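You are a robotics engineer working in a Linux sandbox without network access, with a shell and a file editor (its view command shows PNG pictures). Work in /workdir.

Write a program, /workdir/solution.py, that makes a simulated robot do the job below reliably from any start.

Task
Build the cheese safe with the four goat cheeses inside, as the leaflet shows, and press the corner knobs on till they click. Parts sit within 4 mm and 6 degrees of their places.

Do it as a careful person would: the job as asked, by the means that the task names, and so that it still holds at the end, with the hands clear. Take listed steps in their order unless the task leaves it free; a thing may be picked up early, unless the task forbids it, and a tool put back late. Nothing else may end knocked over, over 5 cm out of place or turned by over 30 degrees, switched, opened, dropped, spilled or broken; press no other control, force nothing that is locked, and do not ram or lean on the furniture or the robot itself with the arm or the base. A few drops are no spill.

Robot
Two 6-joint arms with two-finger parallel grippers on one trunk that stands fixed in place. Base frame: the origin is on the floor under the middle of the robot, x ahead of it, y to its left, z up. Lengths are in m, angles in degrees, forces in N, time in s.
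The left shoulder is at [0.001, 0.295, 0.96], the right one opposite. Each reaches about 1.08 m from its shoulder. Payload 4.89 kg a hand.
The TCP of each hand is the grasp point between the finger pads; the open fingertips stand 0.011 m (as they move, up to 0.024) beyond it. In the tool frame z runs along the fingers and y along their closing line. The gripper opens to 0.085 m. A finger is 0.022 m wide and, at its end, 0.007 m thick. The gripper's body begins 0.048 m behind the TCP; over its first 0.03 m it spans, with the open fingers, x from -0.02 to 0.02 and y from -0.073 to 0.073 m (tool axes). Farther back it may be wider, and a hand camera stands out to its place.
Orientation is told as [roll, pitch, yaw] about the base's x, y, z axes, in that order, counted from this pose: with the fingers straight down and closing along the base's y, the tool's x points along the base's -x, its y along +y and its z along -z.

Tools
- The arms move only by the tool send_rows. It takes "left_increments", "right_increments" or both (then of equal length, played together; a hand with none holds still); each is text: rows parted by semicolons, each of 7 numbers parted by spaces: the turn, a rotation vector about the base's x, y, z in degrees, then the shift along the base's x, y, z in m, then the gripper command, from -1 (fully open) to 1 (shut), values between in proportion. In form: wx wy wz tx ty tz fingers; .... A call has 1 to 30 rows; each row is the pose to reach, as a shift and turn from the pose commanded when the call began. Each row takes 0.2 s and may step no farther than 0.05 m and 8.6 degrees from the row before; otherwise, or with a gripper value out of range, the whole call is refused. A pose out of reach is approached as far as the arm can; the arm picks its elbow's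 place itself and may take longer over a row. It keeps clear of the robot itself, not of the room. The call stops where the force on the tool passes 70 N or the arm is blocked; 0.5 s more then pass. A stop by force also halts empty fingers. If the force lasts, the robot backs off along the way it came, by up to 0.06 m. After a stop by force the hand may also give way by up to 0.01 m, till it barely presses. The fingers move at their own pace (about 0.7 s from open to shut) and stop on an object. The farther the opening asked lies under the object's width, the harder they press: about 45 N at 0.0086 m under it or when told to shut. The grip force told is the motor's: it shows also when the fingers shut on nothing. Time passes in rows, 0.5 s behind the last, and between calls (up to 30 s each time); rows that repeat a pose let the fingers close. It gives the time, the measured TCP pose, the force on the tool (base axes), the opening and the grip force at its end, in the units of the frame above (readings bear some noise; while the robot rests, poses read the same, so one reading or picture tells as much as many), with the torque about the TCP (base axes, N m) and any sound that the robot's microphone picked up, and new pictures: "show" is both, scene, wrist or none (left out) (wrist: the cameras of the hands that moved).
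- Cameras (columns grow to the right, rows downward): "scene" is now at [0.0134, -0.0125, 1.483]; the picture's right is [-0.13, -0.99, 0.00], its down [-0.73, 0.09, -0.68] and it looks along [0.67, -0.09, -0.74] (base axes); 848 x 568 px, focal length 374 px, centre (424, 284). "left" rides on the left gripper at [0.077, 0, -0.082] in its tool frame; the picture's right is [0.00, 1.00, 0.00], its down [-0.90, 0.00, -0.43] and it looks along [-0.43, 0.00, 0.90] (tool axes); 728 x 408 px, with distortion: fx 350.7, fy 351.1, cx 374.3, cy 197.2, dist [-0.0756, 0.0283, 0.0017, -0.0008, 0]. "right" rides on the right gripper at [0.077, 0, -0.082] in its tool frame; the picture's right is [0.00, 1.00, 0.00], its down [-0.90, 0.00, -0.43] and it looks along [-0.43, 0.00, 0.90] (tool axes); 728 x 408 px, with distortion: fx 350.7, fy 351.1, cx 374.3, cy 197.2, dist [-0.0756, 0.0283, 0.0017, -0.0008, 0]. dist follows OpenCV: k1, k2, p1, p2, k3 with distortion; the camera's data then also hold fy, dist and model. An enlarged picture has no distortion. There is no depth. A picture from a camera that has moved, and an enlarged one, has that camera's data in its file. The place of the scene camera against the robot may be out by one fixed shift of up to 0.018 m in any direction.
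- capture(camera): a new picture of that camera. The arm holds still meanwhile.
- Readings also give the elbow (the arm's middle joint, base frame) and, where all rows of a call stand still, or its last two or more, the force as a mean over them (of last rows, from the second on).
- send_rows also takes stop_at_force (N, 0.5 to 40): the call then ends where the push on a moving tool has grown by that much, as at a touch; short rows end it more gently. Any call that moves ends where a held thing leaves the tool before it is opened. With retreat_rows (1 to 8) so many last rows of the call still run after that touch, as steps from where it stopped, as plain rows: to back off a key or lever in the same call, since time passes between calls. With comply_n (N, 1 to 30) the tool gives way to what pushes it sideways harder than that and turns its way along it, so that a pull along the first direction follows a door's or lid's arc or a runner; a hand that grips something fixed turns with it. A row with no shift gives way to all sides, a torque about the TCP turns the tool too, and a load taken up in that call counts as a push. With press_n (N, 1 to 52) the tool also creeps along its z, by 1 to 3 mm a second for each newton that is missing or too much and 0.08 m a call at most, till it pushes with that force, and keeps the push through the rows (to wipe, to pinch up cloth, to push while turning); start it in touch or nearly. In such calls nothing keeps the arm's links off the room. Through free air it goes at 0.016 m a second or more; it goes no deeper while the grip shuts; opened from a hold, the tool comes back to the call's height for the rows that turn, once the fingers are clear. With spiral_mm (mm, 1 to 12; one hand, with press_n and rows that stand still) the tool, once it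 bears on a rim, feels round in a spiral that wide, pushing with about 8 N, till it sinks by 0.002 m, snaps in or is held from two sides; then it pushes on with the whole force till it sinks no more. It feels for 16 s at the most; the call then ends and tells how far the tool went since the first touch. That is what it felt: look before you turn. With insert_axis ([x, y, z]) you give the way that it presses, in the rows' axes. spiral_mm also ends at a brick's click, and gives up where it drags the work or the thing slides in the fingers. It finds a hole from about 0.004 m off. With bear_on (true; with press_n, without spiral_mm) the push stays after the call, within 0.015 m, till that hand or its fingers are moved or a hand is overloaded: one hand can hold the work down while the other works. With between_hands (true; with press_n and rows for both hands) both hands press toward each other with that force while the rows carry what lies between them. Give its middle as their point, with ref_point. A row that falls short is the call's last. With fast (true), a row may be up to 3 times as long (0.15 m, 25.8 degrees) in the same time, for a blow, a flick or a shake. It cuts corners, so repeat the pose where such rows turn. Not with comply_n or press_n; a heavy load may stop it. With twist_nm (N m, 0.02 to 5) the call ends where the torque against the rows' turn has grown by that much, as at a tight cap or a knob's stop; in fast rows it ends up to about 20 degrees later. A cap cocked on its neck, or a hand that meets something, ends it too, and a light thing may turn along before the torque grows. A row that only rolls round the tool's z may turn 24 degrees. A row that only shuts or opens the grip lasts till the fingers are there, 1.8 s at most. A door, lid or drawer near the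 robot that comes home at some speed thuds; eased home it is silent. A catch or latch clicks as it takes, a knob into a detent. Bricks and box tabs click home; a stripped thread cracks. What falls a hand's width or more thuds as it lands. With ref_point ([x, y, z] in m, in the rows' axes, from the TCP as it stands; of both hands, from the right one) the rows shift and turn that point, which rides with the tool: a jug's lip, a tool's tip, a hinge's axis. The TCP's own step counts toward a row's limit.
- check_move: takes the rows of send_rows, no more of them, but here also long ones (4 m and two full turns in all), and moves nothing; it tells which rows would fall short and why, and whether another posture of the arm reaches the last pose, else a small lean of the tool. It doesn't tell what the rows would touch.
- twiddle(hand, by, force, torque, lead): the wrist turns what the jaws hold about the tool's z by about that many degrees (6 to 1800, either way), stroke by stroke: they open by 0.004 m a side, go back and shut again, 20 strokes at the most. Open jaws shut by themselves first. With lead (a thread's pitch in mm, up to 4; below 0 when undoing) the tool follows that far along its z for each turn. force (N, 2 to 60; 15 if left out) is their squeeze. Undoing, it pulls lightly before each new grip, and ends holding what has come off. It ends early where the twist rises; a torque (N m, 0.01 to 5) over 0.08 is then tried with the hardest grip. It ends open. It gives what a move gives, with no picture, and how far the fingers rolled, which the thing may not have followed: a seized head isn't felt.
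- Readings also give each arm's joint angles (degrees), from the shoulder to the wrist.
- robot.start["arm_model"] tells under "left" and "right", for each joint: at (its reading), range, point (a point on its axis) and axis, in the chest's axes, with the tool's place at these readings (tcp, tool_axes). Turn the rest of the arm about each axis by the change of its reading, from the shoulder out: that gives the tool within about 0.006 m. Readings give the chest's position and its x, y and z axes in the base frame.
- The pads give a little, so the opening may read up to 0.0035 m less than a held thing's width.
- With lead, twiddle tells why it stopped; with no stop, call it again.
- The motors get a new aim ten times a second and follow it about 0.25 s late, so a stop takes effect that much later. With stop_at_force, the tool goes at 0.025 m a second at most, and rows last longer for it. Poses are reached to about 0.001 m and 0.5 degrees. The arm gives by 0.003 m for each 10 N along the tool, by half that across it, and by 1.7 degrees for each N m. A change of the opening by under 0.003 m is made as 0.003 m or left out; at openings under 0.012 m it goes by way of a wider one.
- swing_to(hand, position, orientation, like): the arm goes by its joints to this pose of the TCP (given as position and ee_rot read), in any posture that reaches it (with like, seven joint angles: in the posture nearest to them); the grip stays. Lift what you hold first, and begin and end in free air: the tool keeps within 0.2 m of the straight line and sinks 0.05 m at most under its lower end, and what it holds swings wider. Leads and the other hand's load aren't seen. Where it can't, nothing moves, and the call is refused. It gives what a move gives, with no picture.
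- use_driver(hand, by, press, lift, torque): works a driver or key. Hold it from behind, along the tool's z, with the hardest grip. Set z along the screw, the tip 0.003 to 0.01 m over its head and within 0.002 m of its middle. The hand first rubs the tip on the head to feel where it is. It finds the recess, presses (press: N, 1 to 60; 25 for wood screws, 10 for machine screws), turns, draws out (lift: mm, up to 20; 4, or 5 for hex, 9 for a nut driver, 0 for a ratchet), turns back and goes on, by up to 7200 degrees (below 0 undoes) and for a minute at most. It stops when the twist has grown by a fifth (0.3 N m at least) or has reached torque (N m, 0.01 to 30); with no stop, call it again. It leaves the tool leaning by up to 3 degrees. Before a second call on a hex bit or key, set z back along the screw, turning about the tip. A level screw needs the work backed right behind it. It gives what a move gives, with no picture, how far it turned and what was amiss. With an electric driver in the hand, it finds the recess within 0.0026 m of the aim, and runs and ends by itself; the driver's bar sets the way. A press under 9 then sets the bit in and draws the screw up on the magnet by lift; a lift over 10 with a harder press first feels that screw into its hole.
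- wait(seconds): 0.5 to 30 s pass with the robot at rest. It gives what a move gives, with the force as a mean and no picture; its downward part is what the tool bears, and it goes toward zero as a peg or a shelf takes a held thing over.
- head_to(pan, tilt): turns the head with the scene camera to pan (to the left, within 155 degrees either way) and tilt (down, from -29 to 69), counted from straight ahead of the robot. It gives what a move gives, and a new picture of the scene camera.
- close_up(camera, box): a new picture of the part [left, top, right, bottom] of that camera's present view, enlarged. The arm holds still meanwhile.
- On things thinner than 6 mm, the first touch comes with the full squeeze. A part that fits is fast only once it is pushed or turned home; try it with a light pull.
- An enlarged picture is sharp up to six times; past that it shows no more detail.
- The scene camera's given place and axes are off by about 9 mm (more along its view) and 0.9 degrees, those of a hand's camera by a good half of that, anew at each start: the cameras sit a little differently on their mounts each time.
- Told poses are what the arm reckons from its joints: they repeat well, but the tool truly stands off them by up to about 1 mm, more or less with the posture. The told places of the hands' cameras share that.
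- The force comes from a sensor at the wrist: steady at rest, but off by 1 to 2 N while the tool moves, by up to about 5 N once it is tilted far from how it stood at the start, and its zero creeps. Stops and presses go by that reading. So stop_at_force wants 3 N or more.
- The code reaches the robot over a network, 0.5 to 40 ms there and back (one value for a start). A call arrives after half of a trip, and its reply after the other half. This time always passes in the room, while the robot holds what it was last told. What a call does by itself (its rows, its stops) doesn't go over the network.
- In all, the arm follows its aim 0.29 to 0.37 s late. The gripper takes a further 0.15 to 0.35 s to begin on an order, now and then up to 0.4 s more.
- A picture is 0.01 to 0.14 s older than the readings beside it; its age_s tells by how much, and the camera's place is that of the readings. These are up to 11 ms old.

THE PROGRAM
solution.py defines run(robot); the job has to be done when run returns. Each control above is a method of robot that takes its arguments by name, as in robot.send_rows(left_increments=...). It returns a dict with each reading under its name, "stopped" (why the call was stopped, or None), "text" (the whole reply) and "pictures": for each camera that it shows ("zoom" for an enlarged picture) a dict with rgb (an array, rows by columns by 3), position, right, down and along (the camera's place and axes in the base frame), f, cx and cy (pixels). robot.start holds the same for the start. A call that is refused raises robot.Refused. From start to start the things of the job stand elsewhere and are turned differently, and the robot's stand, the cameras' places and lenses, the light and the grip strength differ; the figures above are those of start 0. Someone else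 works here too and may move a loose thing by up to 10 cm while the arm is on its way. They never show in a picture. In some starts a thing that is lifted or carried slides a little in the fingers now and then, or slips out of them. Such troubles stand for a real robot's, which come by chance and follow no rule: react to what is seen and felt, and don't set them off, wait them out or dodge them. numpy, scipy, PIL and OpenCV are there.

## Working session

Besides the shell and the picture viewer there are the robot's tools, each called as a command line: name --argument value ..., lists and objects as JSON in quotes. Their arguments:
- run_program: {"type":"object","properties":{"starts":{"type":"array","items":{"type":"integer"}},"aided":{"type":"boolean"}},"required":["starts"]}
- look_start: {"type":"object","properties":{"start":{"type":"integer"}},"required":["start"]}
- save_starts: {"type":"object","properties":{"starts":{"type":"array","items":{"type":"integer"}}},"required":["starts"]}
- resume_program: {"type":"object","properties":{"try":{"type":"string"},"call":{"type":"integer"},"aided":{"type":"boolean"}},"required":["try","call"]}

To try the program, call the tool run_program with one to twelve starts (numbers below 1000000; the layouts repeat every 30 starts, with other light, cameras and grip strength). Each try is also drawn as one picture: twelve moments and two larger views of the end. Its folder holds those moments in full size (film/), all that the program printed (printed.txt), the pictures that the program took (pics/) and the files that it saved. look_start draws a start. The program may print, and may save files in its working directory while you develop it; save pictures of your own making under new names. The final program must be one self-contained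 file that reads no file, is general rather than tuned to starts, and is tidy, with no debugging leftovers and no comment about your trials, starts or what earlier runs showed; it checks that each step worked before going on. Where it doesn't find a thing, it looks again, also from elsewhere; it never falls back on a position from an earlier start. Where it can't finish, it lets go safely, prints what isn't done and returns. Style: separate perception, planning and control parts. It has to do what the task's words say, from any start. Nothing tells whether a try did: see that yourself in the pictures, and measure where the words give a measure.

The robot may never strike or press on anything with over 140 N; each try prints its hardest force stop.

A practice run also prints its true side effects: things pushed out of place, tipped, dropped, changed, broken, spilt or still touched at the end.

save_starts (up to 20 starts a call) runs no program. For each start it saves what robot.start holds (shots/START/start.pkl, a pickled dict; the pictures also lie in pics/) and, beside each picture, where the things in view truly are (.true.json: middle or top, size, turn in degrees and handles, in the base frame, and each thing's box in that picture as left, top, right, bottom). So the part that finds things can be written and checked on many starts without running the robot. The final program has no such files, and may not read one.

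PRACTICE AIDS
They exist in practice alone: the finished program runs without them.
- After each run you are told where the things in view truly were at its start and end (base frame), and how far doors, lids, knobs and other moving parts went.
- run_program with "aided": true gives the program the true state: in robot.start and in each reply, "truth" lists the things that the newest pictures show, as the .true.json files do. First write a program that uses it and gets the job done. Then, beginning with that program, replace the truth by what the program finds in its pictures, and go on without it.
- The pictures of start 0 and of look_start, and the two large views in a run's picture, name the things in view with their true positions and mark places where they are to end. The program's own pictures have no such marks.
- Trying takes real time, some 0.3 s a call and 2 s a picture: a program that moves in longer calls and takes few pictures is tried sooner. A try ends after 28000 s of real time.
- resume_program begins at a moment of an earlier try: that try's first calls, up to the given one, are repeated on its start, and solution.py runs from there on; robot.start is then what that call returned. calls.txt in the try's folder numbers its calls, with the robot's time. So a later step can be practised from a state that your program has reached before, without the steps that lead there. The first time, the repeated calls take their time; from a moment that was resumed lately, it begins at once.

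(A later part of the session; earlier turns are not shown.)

```bash
cd /workdir; cat src/30_view.py src/35_find.py
```

```text
# ======================================================================================
# Perception
# ======================================================================================

class View:
    """A picture, its camera, and the hand that stood in front of the camera."""

    def __init__(self, picture, mount=np.eye(4), hand=()):
        self.rgb = np.asarray(picture["rgb"], np.float32)
        axes = np.column_stack([picture["right"], picture["down"], picture["along"]])
        self.told = frame(Rotation.from_matrix(axes).as_matrix(), picture["position"])
        self.mount = mount
        self.hand = list(hand)
        self.focal = np.array([picture["f"], picture.get("fy", picture["f"])])
        self.middle = np.array([picture["cx"], picture["cy"]]) - 0.5
        self.distortion = picture.get("dist")
        self.size = np.array(self.rgb.shape[1::-1])

    @property
    def pose(self):
        return self.told @ self.mount

    def pixels(self, local):
        """Pixels of points in the camera's frame; far outside the picture where it can't see them."""
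        depth = np.maximum(local[..., 2], 1e-3)
        x, y = (local[..., 0] / depth).clip(-2, 2), (local[..., 1] / depth).clip(-2, 2)
        if self.distortion is not None:
            k1, k2, p1, p2, k3 = self.distortion
            r2 = x * x + y * y
            scale = 1 + r2 * (k1 + r2 * (k2 + r2 * k3))
            x, y = (x * scale + 2 * p1 * x * y + p2 * (r2 + 2 * x * x),
                    y * scale + p1 * (r2 + 2 * y * y) + 2 * p2 * x * y)
        pixels = np.stack([x, y], axis=-1) * self.focal + self.middle
        return np.where(local[..., 2:] > 0.01, pixels, -1e4)

    def project(self, points):
        return self.pixels(apply(inverse(self.pose), points))

    def contains(self, pixels, border=3):
        return ((pixels >= border) & (pixels <= self.size - 1 - border)).all(axis=-1)

    def hidden(self, points, bodies):
        """Whether the hand or one of the bodies, (shape, pose) pairs, hides each point."""
        hidden = np.zeros(len(points), bool)
        for shape, pose in [*self.hand, *bodies]:
            back = inverse(pose)
            hidden |= shape.hides(apply(back, points), apply(back, self.pose[:3, 3]), -0.001)
        return hidden

    def channels(self):
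        """Brightness and two colour differences; a shadow's edge shows little in the latter."""
        red, green, blue = np.moveaxis(self.rgb, -1, 0)
        return np.dstack([(red + green + blue) / 3, red - green, green - blue])

    def uncovered(self):
        """1 where the picture shows the room, 0 where it shows the hand."""
        mask = np.ones(self.rgb.shape[:2], np.float32)
        for shape, pose in self.hand:
            for solid in shape.solids:
                pixels = self.project(apply(pose, solid.corners)).round().astype(np.int32)
                cv2.fillConvexPoly(mask, cv2.convexHull(pixels), 0)
        return cv2.erode(mask, np.ones((7, 7)))

    def tones(self):
        """Lightness, yellowness and greenness. Their differences don't depend on exposure or colour cast."""
        red, green, blue = np.moveaxis(np.log(cv2.GaussianBlur(self.rgb, (0, 0), 0.8) + 12), -1, 0)
        return np.dstack([(red + green + blue) / 3, (red + green) / 2 - blue, green - red])

    def sample(self, image, points):
        return cv2.remap(image, self.project(points).astype(np.float32), None, cv2.INTER_LINEAR)


class EdgeSamples:
    """Points on a shape's visible outline, and the picture's edges on a line across each."""

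    STEP = 0.5
    WEAKEST = 1.2

    def __init__(self, view, shape, pose, others, reach, count=400):
        self.view = view
        eye = apply(inverse(pose), view.pose[:3, 3])
        starts, ends = shape.outline(eye)
        from_px, to_px = view.project(apply(pose, starts)), view.project(apply(pose, ends))
        lengths = np.linalg.norm(to_px - from_px, axis=1) * view.contains(from_px) * view.contains(to_px)
        totals = np.cumsum(lengths)
        spacing = max(3.0, totals[-1] / count)
        marks = np.arange(1.0, totals[-1], spacing)
        index = np.searchsorted(totals, marks)
        share = ((totals[index] - marks) / lengths[index])[:, None]
        points = ends[index] + share * (starts[index] - ends[index])
        shown = ~shape.hides(points, eye, 1e-4) & ~view.hidden(apply(pose, points), others)
        self.points = points[shown]
        self.spacing = spacing
        along = unit(to_px - from_px)[index[shown]]
        self.normals = along[:, ::-1] * (1, -1)
        self.origins = view.project(apply(pose, self.points))
        if len(self.points):
            distance = np.linalg.norm(self.points - eye, axis=1).mean()
            self.pixel = distance / view.focal[0]
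            self._scan(along, min(60.0, reach / self.pixel + 2.0))

    def _scan(self, along, span):
        """Finds the colour steps on each line: their offsets in pixels and their strengths."""
        steps = np.arange(-int(span / self.STEP) - 6, int(span / self.STEP) + 7) * self.STEP
        lines = self.origins[:, None] + steps[:, None] * self.normals[:, None]
        profile = np.mean([
            cv2.remap(self.view.channels, (lines + side * along[:, None]).astype(np.float32), None,
                      cv2.INTER_CUBIC, borderMode=cv2.BORDER_REPLICATE)
            for side in (-1.5, 0.0, 1.5)], axis=0)
        slope = ndimage.gaussian_filter1d(profile, 1.5, axis=1, order=1) / self.STEP
        slope = np.linalg.norm(slope, axis=2)[:, 5:-5]
        before, here, after = slope[:, :-2], slope[:, 1:-1], slope[:, 2:]
        peak = (here > before) & (here >= after) & (here > self.WEAKEST)
        bend = np.minimum(before - 2 * here + after, -1e-6)
        self.offsets = steps[6:-6] + self.STEP * (0.5 * (before - after) / bend).clip(-1, 1)
        self.strengths = peak * here / (here + 6.0)

    def predicted(self, pose, camera=None):
        """Where the points fall on their lines for another pose of the shape or the camera."""
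        camera = self.view.pose if camera is None else camera
        pixels = self.view.pixels(apply(inverse(camera) @ pose, self.points))
        return np.einsum("ij,ij->i", pixels - self.origins, self.normals)

    def match(self, predicted, width):
        """The miss to the likeliest edge of each point, and how far that edge is trusted."""
        misses = self.offsets - predicted[:, None]
        likely = self.strengths * np.exp(-0.5 * (misses / width) ** 2)
        best = np.arange(len(misses)), likely.argmax(axis=1)
        return misses[best], likely[best]


def adjust(sample, place, spread, reaches):
    """Finds the parameters that bring outlines onto the pictures' edges.

    sample(parameters, reach) gives EdgeSamples, place(parameters, samples) their predicted offsets,
    and spread is each parameter's standard deviation about zero. Returns the parameters, the share
    of the outline that lies on an edge, and the outline's length in pixels.
    """
    spread = np.asarray(spread, float)
    free = np.flatnonzero(spread)
    values = np.zeros(len(spread))
    for reach in reaches:
        groups = [group for group in sample(values, reach) if len(group.points) > 4]
        if not groups:
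            return values, 0.0, 0.0
        slopes = []
        for group in groups:
            base = place(values, group)
            slopes.append(np.column_stack([
                (place(values + 0.01 * spread * np.eye(len(spread))[k], group) - base) / 0.01
                for k in free]))
        for narrowing in (0.6, 0.6, 0.45, 0.45, 0.3, 0.3, 0.2, 0.2):
            normal, pull = np.eye(len(free)), -values[free] / spread[free]
            for group, slope in zip(groups, slopes):
                width = max(1.0, narrowing * reach / group.pixel)
                misses, trust = group.match(place(values, group), width)
                weights = trust / (4 * width ** 2)
                normal += slope.T @ (slope * weights[:, None])
                pull += slope.T @ (misses * weights)
            values[free] += np.linalg.solve(normal, pull) * spread[free]
    matched = length = 0.0
    for group in groups:
        width = max(1.0, 0.0004 / group.pixel)
        misses, trust = group.match(place(values, group), width)
        matched += group.spacing * np.sum((np.abs(misses) < width) & (trust > 0.12))
        length += group.spacing * len(misses)
    return values, matched / length, length


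@dataclass
class Fit:
    pose: np.ndarray
    quality: float  # the share of the outline that lies on edges of the pictures
    length: float   # the outline's visible length in pixels

    @property
    def convincing(self):
        return self.quality > 0.6 and self.length > 40

    @property
    def evidence(self):
        return self.length * (self.quality - 0.55)


def fit_shape(shape, guess, views, spread, others=(), axes=None, reaches=(0.005, 0.002, 0.001)):
    """Refines a pose. spread holds its three shifts and three turns about axes (or its own)."""
    axes = guess if axes is None else axes
    relative = inverse(axes) @ guess

    def posed(values):
        return axes @ shift(values[:3]) @ turn(values[3:]) @ relative

    values, quality, length = adjust(
        lambda values, reach: [EdgeSamples(view, shape, posed(values), others, reach) for view in views],
        lambda values, group: group.predicted(posed(values)), spread, reaches)
    return Fit(posed(values), quality, length)


def fit_mount(shape, guess, views):
    """The camera's true place against its told one, from views of one shape that stands still."""

    def posed(values):
        return guess @ shift(values[:3]) @ turn(values[3:6])

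    def mounted(values):
        return shift(values[6:9]) @ turn(values[9:])

    def sample(values, reach):
        for view in views:
            view.mount = mounted(values)
        return [EdgeSamples(view, shape, posed(values), (), reach) for view in views]

    values, quality, length = adjust(
        sample, lambda values, group: group.predicted(posed(values), group.view.told @ mounted(values)),
        (0.01, 0.01, 0.01, 0.2, 0.2, 2.0, 0.006, 0.006, 0.006, 0.7, 0.7, 0.7),
        (0.02, 0.012, 0.005, 0.002, 0.001))
    for view in views:
        view.mount = mounted(values)
    return mounted(values), Fit(posed(values), quality, length)


@dataclass
class Area:
    """A level rectangle to search in: its frame, its ranges along that frame's x and y, and a grid."""

    pose: np.ndarray
    xs: tuple
    ys: tuple
    pitch: float = 0.003

    def grid(self, height=0.0, rim=0):
        """The grid's points in the base frame, with rim more of them on each side."""
        xs, ys = (low + self.pitch * np.arange(-rim, round((high - low) / self.pitch) + 1 + rim)
                  for low, high in (self.xs, self.ys))
        x, y = np.meshgrid(xs, ys)
        return apply(self.pose, np.dstack([x, y, np.full_like(x, height)]))


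def rim_points(solid, count=20):
    """Points round the solid as seen from above, and the outward direction at each."""
    flat = np.unique(solid.corners[:, :2].round(6), axis=0)
    ring = flat[ConvexHull(flat).vertices]
    sides = np.roll(ring, -1, axis=0) - ring
    ends = np.cumsum(np.linalg.norm(sides, axis=1))
    marks = (np.arange(count) + 0.5) * ends[-1] / count
    index = np.searchsorted(ends, marks)
    along = unit(sides[index])
    return ring[index] + sides[index] - (ends[index] - marks)[:, None] * along, along[:, ::-1] * (1, -1)


def spot(kind, views, area, count):
    """Places in the area that stand out the way this kind of part does, as (contrast, rough pose)."""
    period = min(kind.lookalike or kind.symmetry, 180)
    yaws = np.arange(0, period, 6 if kind.half_width > 0.03 else 30) if period else (0,)
    rim = int((1.5 * kind.half_width + 0.03) / area.pitch)
    cells = area.grid()
    rows, columns = cells.shape[:2]
    scores = np.zeros((len(yaws), rows, columns), np.float32)
    for solid, height, tone in kind.contrasts:
        points, outward = rim_points(solid)
        pairs = np.stack([points - 0.8 * area.pitch * outward, points + 2 * area.pitch * outward], axis=1)
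        total, weight = np.zeros_like(scores), np.full_like(scores, 0.25 * len(points))
        grid = area.grid(height, rim)
        for view in views:
            seen = view.sample(view.uncovered, grid)
            layer = view.sample(view.tones, grid) @ np.float32(np.divide(tone, np.dot(tone, tone)))
            for index, yaw in enumerate(yaws):
                for pair in np.round(pairs @ turn(yaw * Z)[:2, :2].T / area.pitch).astype(int) + rim:
                    inside, outside = (np.s_[y:y + rows, x:x + columns] for x, y in pair)
                    valid = seen[inside] * seen[outside]
                    total[index] += valid * np.clip(layer[inside] - layer[outside], -0.5, 1)
                    weight[index] += valid
        scores += total / weight / len(kind.contrasts)
    best, best_yaw = scores.max(axis=0), np.take(yaws, scores.argmax(axis=0))
    peaks = np.argwhere((best == ndimage.maximum_filter(best, 7)) & (best > 0.2))
    return [(best[peak], frame(area.pose[:3, :3], cells[peak]) @ turn(best_yaw[peak] * Z))
            for peak in sorted(map(tuple, peaks), key=lambda peak: -best[peak])[:count]]


def measure(kind, guess, views, others, doubt=0.003, turns=(0,)):
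    """The best fit of a part that stands level near the guess, turned by one of the given angles."""
    swing = min(8, np.degrees(doubt / kind.half_width)) if kind.symmetry else 0
    reaches = [reach for reach in (0.012, 0.006, 0.003, 0.0015, 0.001) if reach <= 2 * doubt]
    return max((fit_shape(kind.shape, guess @ turn(angle * Z), views, (doubt, doubt, 0.0005, 0, 0, swing),
                          others, reaches=reaches) for angle in turns), key=lambda fit: fit.evidence)


def measure_facing(kind, guess, views, others):
    """As measure, for a part that may face another way than it seemed to."""
    turns = np.arange(0, kind.symmetry, kind.lookalike) if kind.lookalike else (0,)
    return measure(kind, guess, views, others, 0.001, turns)


def overlaps(kind, pose, bodies):
    points = apply(pose, kind.body.skin)
    return any(shape.gap(apply(inverse(other), points)).min() < -0.0025 for shape, other in bodies)


def find(kind, count, views, area, others):
    """The poses of up to count parts of a kind in the area, where the other bodies stand already."""
    others, poses = list(others), []
    turns = (-30, 0, 30) if kind.symmetry and kind.half_width < 0.03 else (0,)
    candidates = [(contrast, measure(kind, guess, views, others, 0.004, turns))
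                  for contrast, guess in spot(kind, views, area, 8 + 4 * count)]
    while len(poses) < count:
        candidates = [(contrast, measure(kind, fit.pose, views, others, 0.002))
                      for contrast, fit in candidates if not overlaps(kind, fit.pose, others)]
        candidates = [(contrast, fit) for contrast, fit in candidates if fit.length > 40 and fit.quality > 0.5]
        if not candidates:
            break
        contrast, fit = max(candidates, key=lambda candidate: candidate[0] + candidate[1].quality)
        fit = measure_facing(kind, fit.pose, views, others)
        note("found", kind.name, contrast, fit.quality, fit.length)
        if not fit.convincing:
            break
        poses.append(fit.pose)
        others.append((kind.body, fit.pose))
    return poses


def find_floor(view):
    """The pose of the safe's floor in a picture of the whole table, or None."""
    fits = []
    for height in np.arange(0.55, 0.96, 0.05):
        area = Area(shift(height * Z), (0.3, 1.2), (-0.8, 0.8), 0.007)
        for contrast, guess in spot(FLOOR, [view], area, 2):
            fit = fit_shape(FLOOR.shape, guess, [view], (0.03, 0.03, 0.03, 0, 0, 5), reaches=(0.012, 0.006, 0.003))
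            if contrast > 0.45 and fit.quality > 0.7:
                fits.append((contrast + fit.quality, fit.pose))
    return max(fits, key=lambda pair: pair[0])[1] if fits else None


def find_board(views, middle):
    """The grey board, whose edges run along the axes of a pose on it.

    Its x runs along its length, and its front, at -y, is the long side toward the robot.
    """
    boards = []
    for angle in (0, 90, 180, 270):
        pose = middle @ turn(angle * Z)
        if pose[:2, 1] @ pose[:2, 3] < 0:
            continue
        grid = Area(pose, (-0.3, 0.3), (-0.32, 0.32), 0.004).grid()
        seen = [view.sample(view.uncovered, grid) for view in views]
        steps = [(layer[4:] - layer[:-4]) * mask[4:] * mask[:-4]
                 for layer, mask in zip((view.sample(view.tones[..., 1], grid) for view in views), seen)]
        rise = np.median(sum(steps) / (sum(mask[4:] * mask[:-4] for mask in seen) + 0.01), axis=1)
        across = apply(inverse(pose), grid[2:-2, 0])[:, 1]
        rise = ndimage.uniform_filter1d(rise, 3)
        front, back = np.argmax(-rise * (across < -0.06)), np.argmax(rise * (across > 0.06))
        boards.append((min(-rise[front], rise[back]), Area(pose, (-0.55, 0.55), (across[front], across[back]))))
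    note("board", [round(float(b[0]), 2) for b in boards])
    return max(boards, key=lambda pair: pair[0])[1]
```

```bash
cd /workdir; cat src/38_world.py src/40_plan.py
```

```text
@dataclass(eq=False)
class Part:
    kind: Kind
    pose: np.ndarray


@functools.lru_cache(maxsize=None)
def skeleton(posts, roofed):
    """The floor with the posts in the given slots, and perhaps the roof: what the safe is measured by."""
    pieces = [POST.shape.moved(POST.slots[slot]) for slot in posts]
    return sum(pieces + [ROOF.shape.moved(ROOF.slots[0])] * roofed, FLOOR.shape)


class World:
    """What is known of the table: the board, the safe so far, and the parts that are still loose."""

    def __init__(self, board, floor):
        self.set_board(board)
        self.floor = floor
        self.built = []   # (kind, slot) of each part in the safe
        self.loose = []
        self.stands = []  # a Part for each stand, of the kind that it is for

    def set_board(self, board):
        """Takes the table as flat at the board's height, and all behind the board as the leaflet's."""
        back = board.ys[1]
        table = block(1.5, 1.5, -0.1, 0)
        leaflet = Solid([(x, back + y, z) for x in (-0.6, 0.6)
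                         for y, z in ((0, 0), (0.05, 0.28), (0.3, 0.28), (0.3, 0))])
        self.board = board
        self.surroundings = (Shape([table, leaflet]), board.pose)

    def free_slots(self, kind):
        return [slot for slot in range(len(kind.slots)) if (kind, slot) not in self.built]

    def loose_parts(self, kind):
        return [part for part in self.loose if part.kind is kind]

    def skeleton(self):
        return skeleton(tuple(sorted(slot for kind, slot in self.built if kind is POST)), (ROOF, 0) in self.built)

    def contents(self):
        """The bodies in the safe that don't belong to its skeleton."""
        return [(kind.body, self.floor @ kind.slots[slot]) for kind, slot in self.built
                if kind not in (POST, ROOF)]

    def around(self, without=None):
        """The bodies around the safe, save for one part and the stand that it is in."""
        stands = [stand for stand in self.stands if without is None or distance(stand.pose, without.pose) > 0.01]
        return ([(part.kind.body, part.pose) for part in self.loose if part is not without]
                + [(stand.kind.stand, stand.pose) for stand in stands])

    def bodies(self, without=None):
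        built = [(kind.body, self.floor @ kind.slots[slot]) for kind, slot in self.built]
        return [(FLOOR.body, self.floor), *built, *self.around(without)]

    def search(self, kind, views, levels=(0.0,)):
        """Adds the loose parts of a kind that are still missing, standing at one of these heights."""
        for level in levels:
            missing = len(self.free_slots(kind)) - len(self.loose_parts(kind))
            own = [stand.pose for stand in self.stands if stand.kind is kind]
            others = [body for body in self.bodies() if not any(body[1] is pose for pose in own)]
            front, back = self.board.ys
            area = Area(self.board.pose @ shift(level * Z), self.board.xs, (front - 0.04, back + 0.04))
            for pose in find(kind, missing, views, area, others) if missing > 0 else ():
                self.loose.append(Part(kind, pose))
                if kind.stand and all(distance(pose, other) > 0.01 for other in own):
                    self.stands.append(Part(kind, pose))

    def measure_loose(self, part, views):
        """Fits a loose part anew, and keeps the result if it convinces."""
        others = self.bodies(without=part)
        fit = measure(part.kind, part.pose, views, others, 0.002)
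        if fit.quality < 0.85:
            starts = [part.pose @ shift(along * X) for along in (-0.016, -0.008, 0.008, 0.016)]
            fit = max([fit, *(measure(part.kind, start, views, others, 0.003) for start in starts)],
                      key=lambda fit: fit.evidence)
        if fit.convincing:
            part.pose = fit.pose
        return fit

    def measure_placed(self, kind, seat, views):
        """Fits a part that has just been put into the safe."""
        return fit_shape(kind.shape, self.floor @ seat, views, (0.002, 0.002, 0.002, 0.5, 0.5, 2 * bool(kind.symmetry)),
                         self.bodies(), reaches=(0.004, 0.002, 0.001))

    def measure_safe(self, views, held=()):
        """Fits the safe. The pose's slight tilt is the wrist's, and holds for these views alone."""
        others = [*self.contents(), *self.around(), *held]
        fit = fit_shape(self.skeleton(), self.floor, views, (0.002, 0.002, 0.0007, 0.25, 0.25, 0.5), others,
                        reaches=(0.004, 0.002, 0.001))
        if fit.convincing:
            self.floor = levelled(fit.pose)
            self.floor[2, 3] = self.board.pose[2, 3]
        return fit


def measure_held(kind, grip, tool, views, others):
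    """Fits the part in the hand, which may have slid along the pads or turned between them."""
    guess = tool @ inverse(grip)
    upward = guess[:3, 2]
    closing = unit(np.cross(upward, np.cross(tool[:3, 1], upward)))
    pads = frame(np.column_stack([np.cross(closing, upward), closing, upward]), apply(guess, kind.hold.height * Z))
    twist = 0.5 if kind.symmetry else 0

    def fitted(slide, swing):
        slid = pads @ shift(-slide * Z) @ turn(swing * Y) @ inverse(pads)
        return fit_shape(kind.shape, slid @ guess, views, (0.0012, 0.0005, 0.0008, 0.25, 0.6, twist), others,
                         axes=slid @ pads, reaches=(0.003, 0.0015, 0.001, 0.0006))

    firm = fitted(0, 0)
    if firm.quality > 0.85:
        return firm
    slipped = max((fitted(slide, swing) for slide in (0, 0.004, 0.008, 0.012, 0.016) for swing in (-6, -3, 0, 3, 6)),
                  key=lambda fit: fit.quality)
    return slipped if slipped.quality > firm.quality + 0.1 else firm


# ======================================================================================
# Planning
# ======================================================================================

ROW_SHIFT, ROW_TURN = 0.045, 8.2
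HOVER = 0.012


def raised(pose, height):
    return shift(height * Z) @ pose


def backed_off(tool, length):
    return tool @ shift(-length * Z)


def stand_off(kind):
    """How far behind its grasp the hand stops to look at a part."""
    return kind.height - kind.hold.height + kind.hold.depth + 0.035


def lift_height(kind):
    return HOVER + (kind.stand.corners[:, 2].max() if kind.stand else 0)


def entry_height(kind):
    """How far above its place a part is brought through the open air."""
    return HOVER + (PIN_TOP - FLOOR_TOP if kind in (PANEL, FRONT) else kind.travel)


def leaning(spin, lean):
    """The tool turned about the upright, with its fingers leaning away from the camera's side."""
    return turn(spin * Z) @ turn(-lean * Y) @ DOWN


@functools.lru_cache(maxsize=None)
def grips(kind):
    """The tool's poses in the part's frame, by spin and lean, and the leans."""
    hold = kind.hold
    leans = np.arange(hold.leans[0], hold.leans[1] + 1, 5)
    drops = hold.depth * np.cos(np.radians(leans)) + FINGER_HALF_WIDTH * np.abs(np.sin(np.radians(leans)))
    heights = np.maximum(hold.height, hold.lowest + drops)
    return np.array([[backed_off(raised(leaning(spin, lean), height), fingertip(hold.width) - hold.depth)
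                      for lean, height in zip(leans, heights)]
                     for spin in np.arange(0, 360, hold.step)]), leans


class Kinematics:
    """The arm's joints for poses of the tool, in the posture that it starts in."""

    LINK_RADIUS = 0.05

    def __init__(self, start, side):
        model = start["arm_model"][side]
        points = np.array(model["point"]) + start["chest position"]
        sideways = np.array(model["axis"][1])
        tcp = np.array(model["tcp"]) + start["chest position"]
        forward = np.array(model["axis"][6])
        self.shoulder = np.array([*points[0, :2], points[1, 2]])
        self.offset = (points[5] - self.shoulder) @ sideways
        self.span = sum(np.linalg.norm(np.cross(points[b] - points[a], sideways)) for a, b in ((1, 3), (3, 4)))
        self.tool = (tcp - points[5]) @ forward
        self.wrist = np.linalg.norm(tcp - self.tool * forward - points[5])
        self.roll_limit = model["range"][6][1] - 5

    def solve(self, tools):
        """For each pose: the reach to spare, the tool's spin with its turns counted, and points in the arm."""
        axes = tools[..., :3, :3]
        centre = tools[..., :3, 3] - self.tool * axes[..., 2]
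        x, y, _ = np.moveaxis(centre - self.shoulder, -1, 0)
        heading = np.arctan2(y, x) - np.arcsin(np.clip(self.offset / np.hypot(x, y), -1, 1))
        sideways = np.stack([-np.sin(heading), np.cos(heading), 0 * heading], axis=-1)
        ahead = unit(np.cross(axes[..., 2], sideways))
        bend = centre - self.wrist * ahead
        forearm = bend - self.offset * sideways
        roll = np.degrees(np.arctan2((axes[..., 1] * ahead).sum(-1), -(axes[..., 0] * ahead).sum(-1)))
        spare = self.span - np.linalg.norm(forearm - self.shoulder, axis=-1)
        joints = [centre + 0.07 * axes[..., 2], centre, bend, forearm, (2 * forearm + self.shoulder) / 3]
        links = [a + share * (b - a) for a, b in zip(joints, joints[1:]) for share in (0, 0.33, 0.67)]
        return (np.where(np.abs(roll) < self.roll_limit, spare, -1), np.degrees(heading) - roll,
                np.stack(links, axis=-2))

    def coordinates(self, tool):
        """Position, lean (a level rotation vector) and spin; straight lines in these suit the wrist."""
        upward = -tool[:3, 2]
        lean = unit(np.cross(Z, upward)) * angle_between(Z, upward)
        spin = yaw_of(turn(-lean) @ tool @ DOWN)
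        spin += 360 * np.round((self.solve(tool)[1] - spin) / 360)
        return np.array([*tool[:3, 3], *lean[:2], spin])

    @staticmethod
    def poses(coordinates):
        rotations = (Rotation.from_rotvec(coordinates[:, 3:] * (1, 1, 0), degrees=True)
                     * Rotation.from_rotvec(coordinates[:, 3:] * Z, degrees=True)).as_matrix()
        return np.array([frame(rotation, place) for rotation, place in zip(rotations, coordinates[:, :3])]) @ DOWN


class Obstacles:
    """Bodies to keep clear of, with their faces in the base frame."""

    def __init__(self, bodies):
        self.solids = []
        for shape, pose in bodies:
            for solid in shape.solids:
                normals = solid.planes[:, :3] @ pose[:3, :3].T
                corners = apply(pose, solid.corners)
                self.solids.append((normals, solid.planes[:, 3] - normals @ pose[:3, 3],
                                    corners.min(axis=0), corners.max(axis=0)))

    def gaps(self, points, far):
        """How far each point is from the nearest body, up to far."""
        flat = points.reshape(-1, 3)
        gaps = np.full(len(flat), far)
        columns = flat.T.copy()
        for normals, offsets, low, high in self.solids:
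            near = np.flatnonzero(columns[2] < high[2] + far)
            for axis in (0, 1):
                values = columns[axis, near]
                near = near[(values > low[axis] - far) & (values < high[axis] + far)]
            gaps[near] = np.minimum(gaps[near], (flat[near] @ normals.T + offsets).max(axis=1))
        return gaps.reshape(points.shape[:-1])


@dataclass
class Job:
    """One part to be put into one slot."""

    part: Part
    slot: int
    grip: np.ndarray  # the tool in the part's frame
    seat: np.ndarray  # the part in the floor's frame

    @property
    def kind(self):
        return self.part.kind

    def hover(self, floor):
        """The tool's pose from which the camera sees both the part and its place."""
        above = raised(floor @ self.seat @ self.grip, entry_height(self.kind))
        return shift(-self.kind.aside * unit(above[:3, 0] * (X + Y))) @ above


class Planner:
    """Chooses grasps, viewpoints and routes that the arm reaches without touching anything."""

    SPARE_REACH = 0.006
    IMPOSSIBLE = 1e4

    def __init__(self, kinematics, world):
        self.kinematics = kinematics
        self.world = world

    def obstacles(self, without=None, extra=()):
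        return Obstacles([self.world.surroundings, *self.world.bodies(without), *extra])

    def clearance(self, tools, skin, obstacles, far=0.025):
        """The least gap of the skin (points in the tool's frame) and the arm; -1 where out of reach."""
        spare, _, links = self.kinematics.solve(tools)
        reached = spare > self.SPARE_REACH
        points = skin @ tools[reached, :3, :3].swapaxes(-1, -2) + tools[reached, None, :3, 3]
        radius = self.kinematics.LINK_RADIUS
        gaps = np.full(spare.shape, -1.0)
        gaps[reached] = np.minimum(obstacles.gaps(points, far).min(axis=-1),
                                   obstacles.gaps(links[reached], far + radius).min(axis=-1) - radius)
        return gaps

    def grip_costs(self, kind, pose, rise, obstacles):
        """How bad each grip is for a part that stands at the pose and is lifted or lowered by rise."""
        tools = pose @ grips(kind)[0]
        stages = [tools, *(backed_off(tools, length) for length in (0.008, 0.025, stand_off(kind))),
                  raised(tools, rise)]
        spare = np.min([self.kinematics.solve(stage)[0] for stage in stages], axis=0)
        costs = np.where(spare > self.SPARE_REACH, 1500 * np.maximum(0.03 - spare, 0), self.IMPOSSIBLE)
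        for index, stage in enumerate(stages[:-1]):
            possible = costs < self.IMPOSSIBLE
            gaps = self.clearance(stage[possible], hand(kind.hold.opening).skin, obstacles, 0.008)
            costs[possible] += np.where(gaps > 0.002, 2000 * (0.008 - gaps) * (index > 0), self.IMPOSSIBLE)
        return costs, self.kinematics.solve(tools)[1]

    def jobs(self, kind, here):
        """Ways to put a loose part of this kind into a free slot, the best first.

        Parts are shared out so that the last slot can still be filled when the others are.
        """
        world, (tools, leans) = self.world, grips(kind)
        parts, slots = world.loose_parts(kind), world.free_slots(kind)
        picks = [self.grip_costs(kind, part.pose, lift_height(kind), self.obstacles()) for part in parts]
        places = [self.grip_costs(kind, world.floor @ kind.slots[slot], entry_height(kind), self.obstacles(
            extra=[(kind.body, world.floor @ kind.slots[other]) for other in slots])) for slot in slots]
        turns = np.arange(0, 360, kind.symmetry or kind.hold.step)
        spin_now = self.kinematics.solve(here)[1]
        totals = np.empty((len(parts), len(slots), len(turns), *tools.shape[:2]))
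        for i, j, k in np.ndindex(totals.shape[:3]):
            pick_cost, pick_spin = picks[i]
            place_cost, place_spin = (np.roll(values, -round(turns[k] / kind.hold.step), axis=0)
                                      for values in places[j])
            totals[i, j, k] = (pick_cost + place_cost + np.abs(leans) + 0.3 * np.abs(place_spin - pick_spin)
                               + 0.05 * np.abs(pick_spin - spin_now))
        shared = np.full(totals.shape[:2], 500.0)
        shared[linear_sum_assignment(np.minimum(totals.min(axis=(2, 3, 4)), self.IMPOSSIBLE))] = 0
        totals += shared[:, :, None, None, None]
        for flat in np.argsort(totals, axis=None)[:60]:
            i, j, k, spin, lean = np.unravel_index(flat, totals.shape)
            if totals.flat[flat] < self.IMPOSSIBLE:
                note("job", kind.name, slots[j], turns[k], spin * kind.hold.step, leans[lean], totals.flat[flat])
                yield Job(parts[i], slots[j], tools[spin, lean], kind.slots[slots[j]] @ turn(turns[k] * Z))

    def choose(self, kind, here):
        """The best job whose part can also be carried to its slot, or None."""
        for job in self.jobs(kind, here):
            if self.carry_route(job, raised(job.part.pose @ job.grip, lift_height(kind))):
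                return job
        return None

    def carry_route(self, job, start):
        skin = np.vstack([hand(job.kind.hold.width).skin, apply(inverse(job.grip), job.kind.body.skin)])
        obstacles = self.obstacles(job.part, [(job.kind.stand, stand.pose) for stand in self.world.stands
                                              if stand.kind is job.kind])
        return self.route(start, job.hover(self.world.floor), skin, obstacles)

    def viewpoint(self, target, height, heading, lean, obstacles):
        """A pose at that height over the target with the camera on it, about that heading and lean; or None."""
        options = list(itertools.product(np.arange(-180, 180, 15), np.arange(-20, 41, 10)))
        tools = np.array([leaning(heading + swing, tilt) for swing, tilt in options])
        cameras, sights = tools[:, :3, :3] @ CAMERA_PLACE, tools[:, :3, :3] @ turn(-17 * Y)[:3, 2]
        tools[:, :3, 3] = target - cameras + sights * (height + cameras[:, 2:]) / sights[:, 2:]
        gaps = self.clearance(tools, hand(FULL_OPENING).skin, obstacles)
        usable = (gaps > 0.02) & (self.kinematics.solve(tools)[0] > 0.015)
        costs = [0.3 * abs(swing) + abs(tilt - lean) for swing, tilt in options] + self.IMPOSSIBLE * ~usable
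        return tools[np.argmin(costs)] if usable.any() else None

    def detours(self, start, goal):
        """Lines of corners from start to goal: straight, over the top, and round about."""
        yield np.array([start, goal])
        upward = np.eye(6)[2]
        for top in max(start[2], goal[2]) + np.arange(0, 0.25, 0.02):
            above = [end + (top - end[2]) * upward for end in (start, goal)]
            yield np.array([start, *above, goal])
            yield np.array([start, above[0], goal + min(0.03, top - goal[2]) * upward, goal])
            yield np.array([start, start + min(0.03, top - start[2]) * upward, above[1], goal])
        generator = np.random.default_rng(0)
        for _ in range(400):
            rises = generator.uniform(0, 0.16, 2) * generator.integers(0, 2, 2)
            vias = start + np.sort(generator.uniform(-0.3, 1.3, 2)).clip(0, 1)[:, None] * (goal - start)
            vias[:, :2] += generator.normal(0, 0.06, 2) + generator.normal(0, 0.03, (2, 2))
            vias[:, 2] += generator.uniform(0, 0.18)
            yield np.array([start, start + rises[0] * upward, *vias, goal + rises[1] * upward, goal])

    def route(self, start, goal, skin, obstacles):
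        """The rows of a quick way from start to goal with room to spare, or None."""
        ends = self.kinematics.coordinates(start), self.kinematics.coordinates(goal)
        end_gaps = self.clearance(np.array([start, goal]), skin, obstacles)
        best, best_cost = None, np.inf
        for rows in sorted((to_rows(line) for line in self.detours(*ends)), key=len):
            if len(rows) > best_cost:
                break
            steps = np.arange(0, len(rows) - 0.99, 0.25)
            samples = np.column_stack([np.interp(steps, np.arange(len(rows)), column) for column in rows.T])
            tools = self.kinematics.poses(samples)
            if self.kinematics.solve(tools[1:])[0].min() < self.SPARE_REACH:
                continue
            gaps = self.clearance(tools, skin, obstacles)
            unavoidable = np.minimum(*(gap + 0.25 * np.linalg.norm(samples[:, :3] - end[:3], axis=1)
                                       for gap, end in zip(end_gaps, ends)))
            room = np.min(gaps[gaps < unavoidable - 0.001], initial=0.025)
            cost = len(rows) + 800 * (0.025 - room)
            if room > 0.005 and cost < best_cost:
                best, best_cost = rows, cost
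                note("route", len(rows), round(room, 3))
        return None if best is None else list(self.kinematics.poses(best[1:]))


def to_rows(line):
    """Cuts a line of corners into rows; the arm waits a row at each sharp corner so as not to cut it."""
    rows, previous = [line[0]], np.zeros(3)
    for start, end in zip(line, line[1:]):
        step = end - start
        size = max(np.linalg.norm(step[:3]) / ROW_SHIFT, np.linalg.norm(step[3:]) / ROW_TURN)
        if size < 0.01:
            continue
        if previous.any() and angle_between(previous, step[:3]) > 35:
            rows.append(start)
        rows += list(np.linspace(start, end, int(np.ceil(size)) + 1)[1:])
        previous = step[:3]
    return np.array(rows + [line[-1]] * (len(rows) == 1))
```

```bash
cd /workdir; cat src/50_arm.py src/60_build.py; cat dev/harness.py dev/build.py
```

```text
# ======================================================================================
# Control
# ======================================================================================

class Mishap(Exception):
    """A step went wrong; the text says how."""


def steps(start, goal, length=0.049):
    """The poses of a straight move, no farther apart than a row may be."""
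    rotation, vector = difference(start, goal)
    count = int(np.ceil(max(np.linalg.norm(vector) / length, np.linalg.norm(rotation) / 8.5, 0.5)))
    return [displaced(start, rotation * share, vector * share) for share in np.arange(1, count + 1) / count]


class Arm:
    """One arm with its gripper and its camera."""

    CALL_ROWS = 30

    def __init__(self, robot, side):
        self.robot = robot
        self.side = side
        self.readings = robot.start
        self.opening = FULL_OPENING
        self.mount = np.eye(4)

    def reading(self, name):
        return self.readings[f"{self.side}_{name}"]

    @property
    def pose(self):
        rotation = Rotation.from_euler("xyz", self.reading("ee_rot"), degrees=True)
        return frame(rotation.as_matrix(), self.reading("position")) @ DOWN

    @property
    def width(self):
        return self.reading("gripper_width")

    def play(self, poses, length=0.049, **options):
        """Moves through the poses, and tells whether that went without a stop."""
        start = self.pose
        rows = [row for a, b in zip([start, *poses], poses) for row in steps(a, b, length)]
        fingers_command = 1 - 2 * self.opening / FULL_OPENING
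        for first in range(0, len(rows), self.CALL_ROWS):
            batch = rows[first:first + self.CALL_ROWS]
            text = ";".join(" ".join(f"{value:.5f}" for value in np.r_[(*difference(start, row), fingers_command)])
                            for row in batch)
            self.readings = self.robot.send_rows(**{f"{self.side}_increments": text}, **options)
            if self.readings["stopped"]:
                return False
            start = batch[-1]
        return True

    def move(self, *poses, **options):
        """Moves through the poses, in what should be free air."""
        if not self.play(poses, **options):
            raise Mishap(f"the arm was stopped ({self.readings['stopped']})")
        if distance(self.pose, poses[-1]) > 0.005:
            raise Mishap("the arm fell short of its aim")

    def settle(self, goal, lever):
        """Moves to the pose and corrects until a point this far below the tool is where it should be."""
        point = apply(inverse(goal), goal[:3, 3] - lever * Z)
        for _ in range(4):
            self.move(goal)
            miss = np.linalg.norm((apply(self.pose, point) - apply(goal, point))[:2])
            if miss < 0.0004 and np.abs(difference(self.pose, goal)[0]).max() < 0.25:
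                break

    def set_opening(self, opening):
        self.opening = opening
        self.play([self.pose])

    def look(self):
        picture = self.robot.capture(camera=self.side)["pictures"][self.side]
        return View(picture, self.mount, [(fingers(round(self.width, 3)), self.pose)])


class Builder:
    """Carries out the leaflet's steps, and checks each."""

    PARKED = shift((0.45, 0.35, 1.1)) @ DOWN
    STATIONS = ((0, 0, 20), (0.3, 60, 10), (0, 180, 0), (0, 90, 0), (-0.3, 90, 0))
    SURVEY_HEIGHT = 0.25
    SEARCH_ORDER = (FRONT, PANEL, ROOF, RACK, CHEESE, POST, KNOB)

    def __init__(self, robot):
        self.robot = robot
        self.arm = Arm(robot, "right")
        self.kinematics = Kinematics(robot.start, "right")
        self.world = self.planner = None

    def build(self):
        Arm(self.robot, "left").move(self.PARKED)
        self.survey()
        for kind in LEAFLET_STEPS:
            self.fill(kind)

    def fill(self, kind):
        while self.world.free_slots(kind):
            note("checkpoint", self)
            job = self.pick(kind)
            self.place(job)

    def find_work(self):
        """The board, roughly, from the head's camera."""
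        for direction in (None, (0, 45), (-30, 45), (30, 45)):
            reply = (self.robot.capture(camera="scene") if direction is None
                     else self.robot.head_to(pan=direction[0], tilt=direction[1]))
            view = View(reply["pictures"]["scene"])
            floor = find_floor(view)
            if floor is not None:
                return find_board([view], floor)
        raise Mishap("the safe's floor wasn't found")

    def travel(self, goal, opening, obstacles):
        route = self.planner.route(self.arm.pose, goal, hand(max(opening, self.arm.opening)).skin, obstacles)
        if route is None:
            raise Mishap("there is no free way for the hand")
        self.arm.opening = opening
        self.arm.move(*route)

    def overlook(self, along, heading, lean):
        """A view of the board at this place along it, from above whatever may stand there."""
        board = self.world.board
        unknown = Shape([box(board.xs, board.ys, (0, PIN_TOP))])
        goal = self.planner.viewpoint(apply(board.pose, along * X), self.SURVEY_HEIGHT, yaw_of(board.pose) + heading,
                                      lean, self.planner.obstacles(extra=[(unknown, board.pose)]))
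        if goal is None:
            raise Mishap("the board can't be overlooked")
        self.travel(goal, FULL_OPENING, self.planner.obstacles(extra=[(unknown, board.pose)]))
        return self.arm.look()

    def survey(self):
        """Calibrates the hand's camera on the safe's floor, and finds the parts."""
        board = self.find_work()
        self.world = World(board, board.pose)
        self.planner = Planner(self.kinematics, self.world)
        views = [self.overlook(*station) for station in self.STATIONS]
        floor = find_floor(views[0])
        if floor is None:
            raise Mishap("the safe's floor wasn't found from near by")
        self.arm.mount, fit = fit_mount(FLOOR.shape, floor, views)
        note("mount", self.arm.mount, fit)
        if not fit.convincing:
            raise Mishap("the safe's floor couldn't be measured")
        self.world.set_board(find_board(views, levelled(fit.pose)))
        self.world.floor = self.world.board.pose.copy()
        for kind in self.SEARCH_ORDER:
            self.world.search(kind, views)
        note("surveyed", self.world)

    def pick(self, kind):
        """Takes up a loose part of this kind, and returns what is to be done with it."""
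        arm, world = self.arm, self.world
        for _ in range(8):
            if len(world.loose_parts(kind)) < len(world.free_slots(kind)):
                self.look_for(kind)
            job = self.planner.choose(kind, arm.pose)
            if job is None:
                raise Mishap(f"no {kind.name} can be reached")
            expected = job.part.pose
            self.travel(backed_off(expected @ job.grip, stand_off(kind)), kind.hold.opening, self.planner.obstacles())
            view = arm.look()
            fit = world.measure_loose(job.part, [view])
            note("loose", kind.name, fit, expected)
            if not fit.convincing:
                world.loose.remove(job.part)
                world.search(kind, [view])
            elif distance(expected, fit.pose) < 0.006 and abs(yaw_of(inverse(expected) @ fit.pose)) < 10:
                self.grasp(job)
                return job
        raise Mishap(f"no {kind.name} could be taken")

    def look_for(self, kind):
        views = []
        for station in self.STATIONS:
            views.append(self.overlook(*station))
            self.world.search(kind, views)
            if len(self.world.loose_parts(kind)) == len(self.world.free_slots(kind)):
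                return
        raise Mishap(f"a {kind.name} is missing")

    def grasp(self, job):
        arm, hold = self.arm, job.kind.hold
        grasp = job.part.pose @ job.grip
        arm.move(backed_off(grasp, stand_off(job.kind) - 0.02), grasp, stop_at_force=4)
        arm.set_opening(hold.squeeze)
        if abs(arm.width - hold.width) > 0.003:
            raise Mishap(f"the fingers missed the {job.kind.name}")
        rotation, vector = difference(np.eye(4), inverse(grasp) @ arm.pose)
        job.grip = job.grip @ displaced(np.eye(4), rotation * Y, vector * (X + Z))
        arm.move(raised(arm.pose, lift_height(job.kind)), length=0.01)

    def place(self, job):
        arm, world, kind = self.arm, self.world, job.kind
        route = self.planner.carry_route(job, arm.pose)
        if route is None:
            raise Mishap(f"there is no free way for the {kind.name}")
        world.loose.remove(job.part)
        arm.move(*route, route[-1])
        for _ in range(3):
            seated = self.line_up(job)
            if self.insert(job, seated):
                break
            arm.move(raised(seated, entry_height(kind)), job.hover(world.floor))
        else:
            raise Mishap(f"the {kind.name} doesn't go in")
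        arm.set_opening(kind.hold.opening)
        arm.move(backed_off(arm.pose, stand_off(kind)), length=0.02)
        fit = world.measure_placed(kind, job.seat, [arm.look()])
        note("placed", kind.name, fit, world.floor @ job.seat)
        world.built.append((kind, job.slot))

    def line_up(self, job):
        """Holds the part over its place by what the camera shows of both. Returns the tool's pose at the seat."""
        arm, world, kind = self.arm, self.world, job.kind
        for _ in range(4):
            view, tool = arm.look(), arm.pose
            safe = world.measure_safe([view], [(kind.body, tool @ inverse(job.grip))])
            held = measure_held(kind, job.grip, tool, [view], world.bodies())
            note("held", kind.name, safe, held, tool, job)
            if not safe.convincing:
                raise Mishap("the safe isn't where it was")
            if not held.convincing:
                raise Mishap(f"the {kind.name} isn't in the hand as it was taken")
            job.grip = inverse(held.pose) @ tool
            hover = job.hover(safe.pose)
            corners = apply(inverse(job.grip), kind.body.corners)
            miss = np.linalg.norm((apply(hover, corners) - apply(tool, corners))[:, :2], axis=1).max()
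            note("miss", miss)
            if miss < 0.0008:
                break
            arm.settle(hover, kind.hold.height)
        return safe.pose @ job.seat @ job.grip

    def insert(self, job, seated):
        """Lowers the part into its place, and tells whether it got there."""
        arm, kind = self.arm, job.kind
        if kind.aside:
            arm.move(raised(seated, entry_height(kind)))
        arm.move(raised(seated, kind.travel + 0.003), stop_at_force=5)
        if kind.travel:
            arm.settle(raised(seated, kind.travel + 0.003), kind.hold.height)
        arm.play([raised(seated, -0.003 - 0.0003 * kind.force)], stop_at_force=kind.force)
        gap = arm.pose[2, 3] - seated[2, 3]
        note("gap", kind.name, gap)
        return gap < 0.002


def run(robot):
    builder = Builder(robot)
    try:
        builder.build()
    except Mishap as mishap:
        print(f"Not finished: {mishap}.")


# ---- development harness ----
import pickle as _pk, time as _time, traceback as _tb, base64 as _b64, zlib as _zl
np.set_printoptions(precision=4,suppress=True,linewidth=250)
_KINDS={k.name:k for k in (FLOOR,*LEAFLET_STEPS)}
_NAMES={'rack':'drying rack','cheese':'goat cheese','post':'grooved post','gauze panel':'gauze panel','front panel':'front panel','roof':'safe roof','knob':'corner knob','floor':'cheese safe floor'}
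class _S: n=0; log=None; truth=[]; verbose=False; notes=[]; t=0; quiet=False; cpu=0
def _log(*a,show=False):
    s=' '.join(str(x) for x in a)
    if _S.log: _S.log.write(s+'\n'); _S.log.flush()
    if (show or _S.verbose) and not _S.quiet: print(s)
def _d(a,b):
    r,v=difference(a,b); R=a[:3,:3].T
    return '(%.1f %.1f %.1f mm; %.1f %.1f %.1f)'%(*(1000*R@v),*(R@r))
def _true(name,pose,kind=None):
    k=_KINDS[name]; c=apply(pose,k.height/2*Z)
    T=[t for t in _S.truth if t['name']==_NAMES[name]]
    if not T: return ''
    t=min(T,key=lambda t:np.linalg.norm(c-t['centre']))
    e=1000*pose[:3,:3].T@(c-t['centre'])
    return 'err(%.1f %.1f %.1f; yaw %.1f tilt %s)'%(*e,(yaw_of(pose)-t['yaw']+180)%360-180,t['tilt'])
def _state(b):
    w=b.world
    return dict(mount=b.arm.mount,opening=b.arm.opening,board=(w.board.pose,w.board.xs,w.board.ys),floor=w.floor,built=[(k.name,s) for k,s in w.built],
                loose=[(p.kind.name,p.pose) for p in w.loose],stands=[(p.kind.name,p.pose) for p in w.stands],kin=b.kinematics.__dict__)
def _restore(b,s):
    b.kinematics.__dict__.update(s['kin']); b.arm.mount=s['mount']; b.arm.opening=s['opening']
    w=b.world=World(Area(*s['board']),s['floor']); b.planner=Planner(b.kinematics,w)
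    w.built=[(_KINDS[k],i) for k,i in s['built']]; w.loose=[Part(_KINDS[k],p) for k,p in s['loose']]; w.stands=[Part(_KINDS[k],p) for k,p in s['stands']]
def note(tag,*a):
    _S.notes.append((_S.n,tag,*a))
    if tag=='checkpoint':
        if _S.rec: _pk.dump(('checkpoint',_S.n,_state(a[0])),_S.rec); _S.rec.flush()
        _log('== call',_S.n,'t %.0f cpu %.0f'%(_S.t,_time.process_time()),'built',len(a[0].world.built))
    elif tag=='mount': _log('mount',_d(np.eye(4),a[0]),'q %.2f'%a[1].quality,'floor',a[1].pose[:3,3],_true('floor',a[1].pose),show=True)
    elif tag=='surveyed':
        w=a[0]; _log('found',{k.name[:5]:len(w.loose_parts(k)) for k in LEAFLET_STEPS},show=True)
        for p in w.loose: _log('  ',p.kind.name,(inverse(w.floor)@p.pose)[:3,3],round(yaw_of(inverse(w.floor)@p.pose),1),_true(p.kind.name,p.pose))
    elif tag=='loose': _log(' loose',a[0],'q %.2f/%.0f'%(a[1].quality,a[1].length),_d(a[2],a[1].pose),_true(a[0],a[1].pose))
    elif tag=='placed': _log(' placed',a[0],'q %.2f/%.0f'%(a[1].quality,a[1].length),_d(a[2],a[1].pose),_true(a[0],a[2]))
    elif tag=='held':
        name,safe,held,tool,job=a
        _log(' held',name,'safe q %.2f/%.0f'%(safe.quality,safe.length),_true('floor',safe.pose),'held q %.2f/%.0f'%(held.quality,held.length),'vs grip',_d(tool@inverse(job.grip),held.pose),'vs seat',_d(safe.pose@job.seat,held.pose),_true(name,held.pose))
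    elif tag=='route': pass
    else: _log(' ',tag,*[round(float(x),4) if isinstance(x,(float,np.floating)) else x for x in a],show=tag in('trouble',))
_S.rec=None
class _Recorder:
    def __init__(s,robot):
        s._r=robot; s.start=robot.start; s.Refused=robot.Refused; s._save('start',{},robot.start)
    def _save(s,name,kw,r):
        if r.get('truth'): _S.truth=r['truth']
        _S.t=r.get('t',_S.t)
        if _S.rec:
            q=dict(r); q['pictures']={c:{**p,'rgb':cv2.imencode('.png',np.ascontiguousarray(p['rgb']),[cv2.IMWRITE_PNG_COMPRESSION,1])[1]} for c,p in (r.get('pictures') or {}).items()}
            _pk.dump((name,kw,q),_S.rec); _S.rec.flush()
        if 'right_position' in r and name!='start':
            ex=[l for l in r['text'].split('\n') if not l.startswith(('left_','right_','chest','head','t:','right joints','left joints','stopped'))]
            rows=kw.get('right_increments','').split(';')
            _log('   #%d %.1f %s n%d'%(_S.n,r['t'],name,len(rows)),{k:v for k,v in kw.items() if 'incr' not in k} or '',r['right_position'],r['right_ee_rot'],'F',r['right_ft_force'],'M',r['right_moment'],'w',r['right_gripper_width'],r['right_gripper_force'],(r['stopped'] or '')[:90],ex or '')
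        elif name!='start': _log('   #%d %s'%(_S.n,name))
    def __getattr__(s,name):
        def call(**kw):
            _S.n+=1
            r=getattr(s._r,name)(**kw); s._save(name,kw,r); return r
        return call
_run=run
def run(robot):
    _S.log=open('log.txt','w'); _S.rec=open('rec.pkl','wb')
    if _RESUME:
        state=_pk.loads(_zl.decompress(_b64.b64decode(_RESUME)))
        Builder.survey=lambda b:_restore(b,state); Builder.PARKED=Arm(robot,'left').pose
        robot.start.setdefault('arm_model',None); Kinematics.__init__=lambda *a:None
    try: _run(_Recorder(robot))
    except Exception: _log(_tb.format_exc(),show=True)
    _log('end: calls',_S.n,'t',_S.t,'cpu %.0f'%_time.process_time(),show=True)
"""python dev/build.py final | dev [--resume TRY CALL] [--patch file]"""
import glob,sys,re,pickle,base64,zlib
src=''.join(open(f).read() for f in sorted(glob.glob('/workdir/src/*.py')))
a=sys.argv[1:]
if a[0]=='final':
    src=''.join(l for l in src.splitlines(True) if not re.match(r'\s*note\(',l))
else:
    res=''
    if '--resume' in a:
        i=a.index('--resume'); f=open(f'/workdir/runs/{a[i+1]}/rec.pkl','rb'); st=None
        while True:
            try: e=pickle.load(f)
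            except EOFError: break
            if e[0]=='checkpoint' and e[1]==int(a[i+2]): st=e[2]
        res=base64.b64encode(zlib.compress(pickle.dumps(st))).decode(); assert st
    src+=open('/workdir/dev/harness.py').read()+f'\n_RESUME={res!r}\n'
    if '--patch' in a: src+=open(a[a.index('--patch')+1]).read()
compile(src,'solution.py','exec'); open('/workdir/solution.py','w').write(src); print(len(src.splitlines()),'lines')
```

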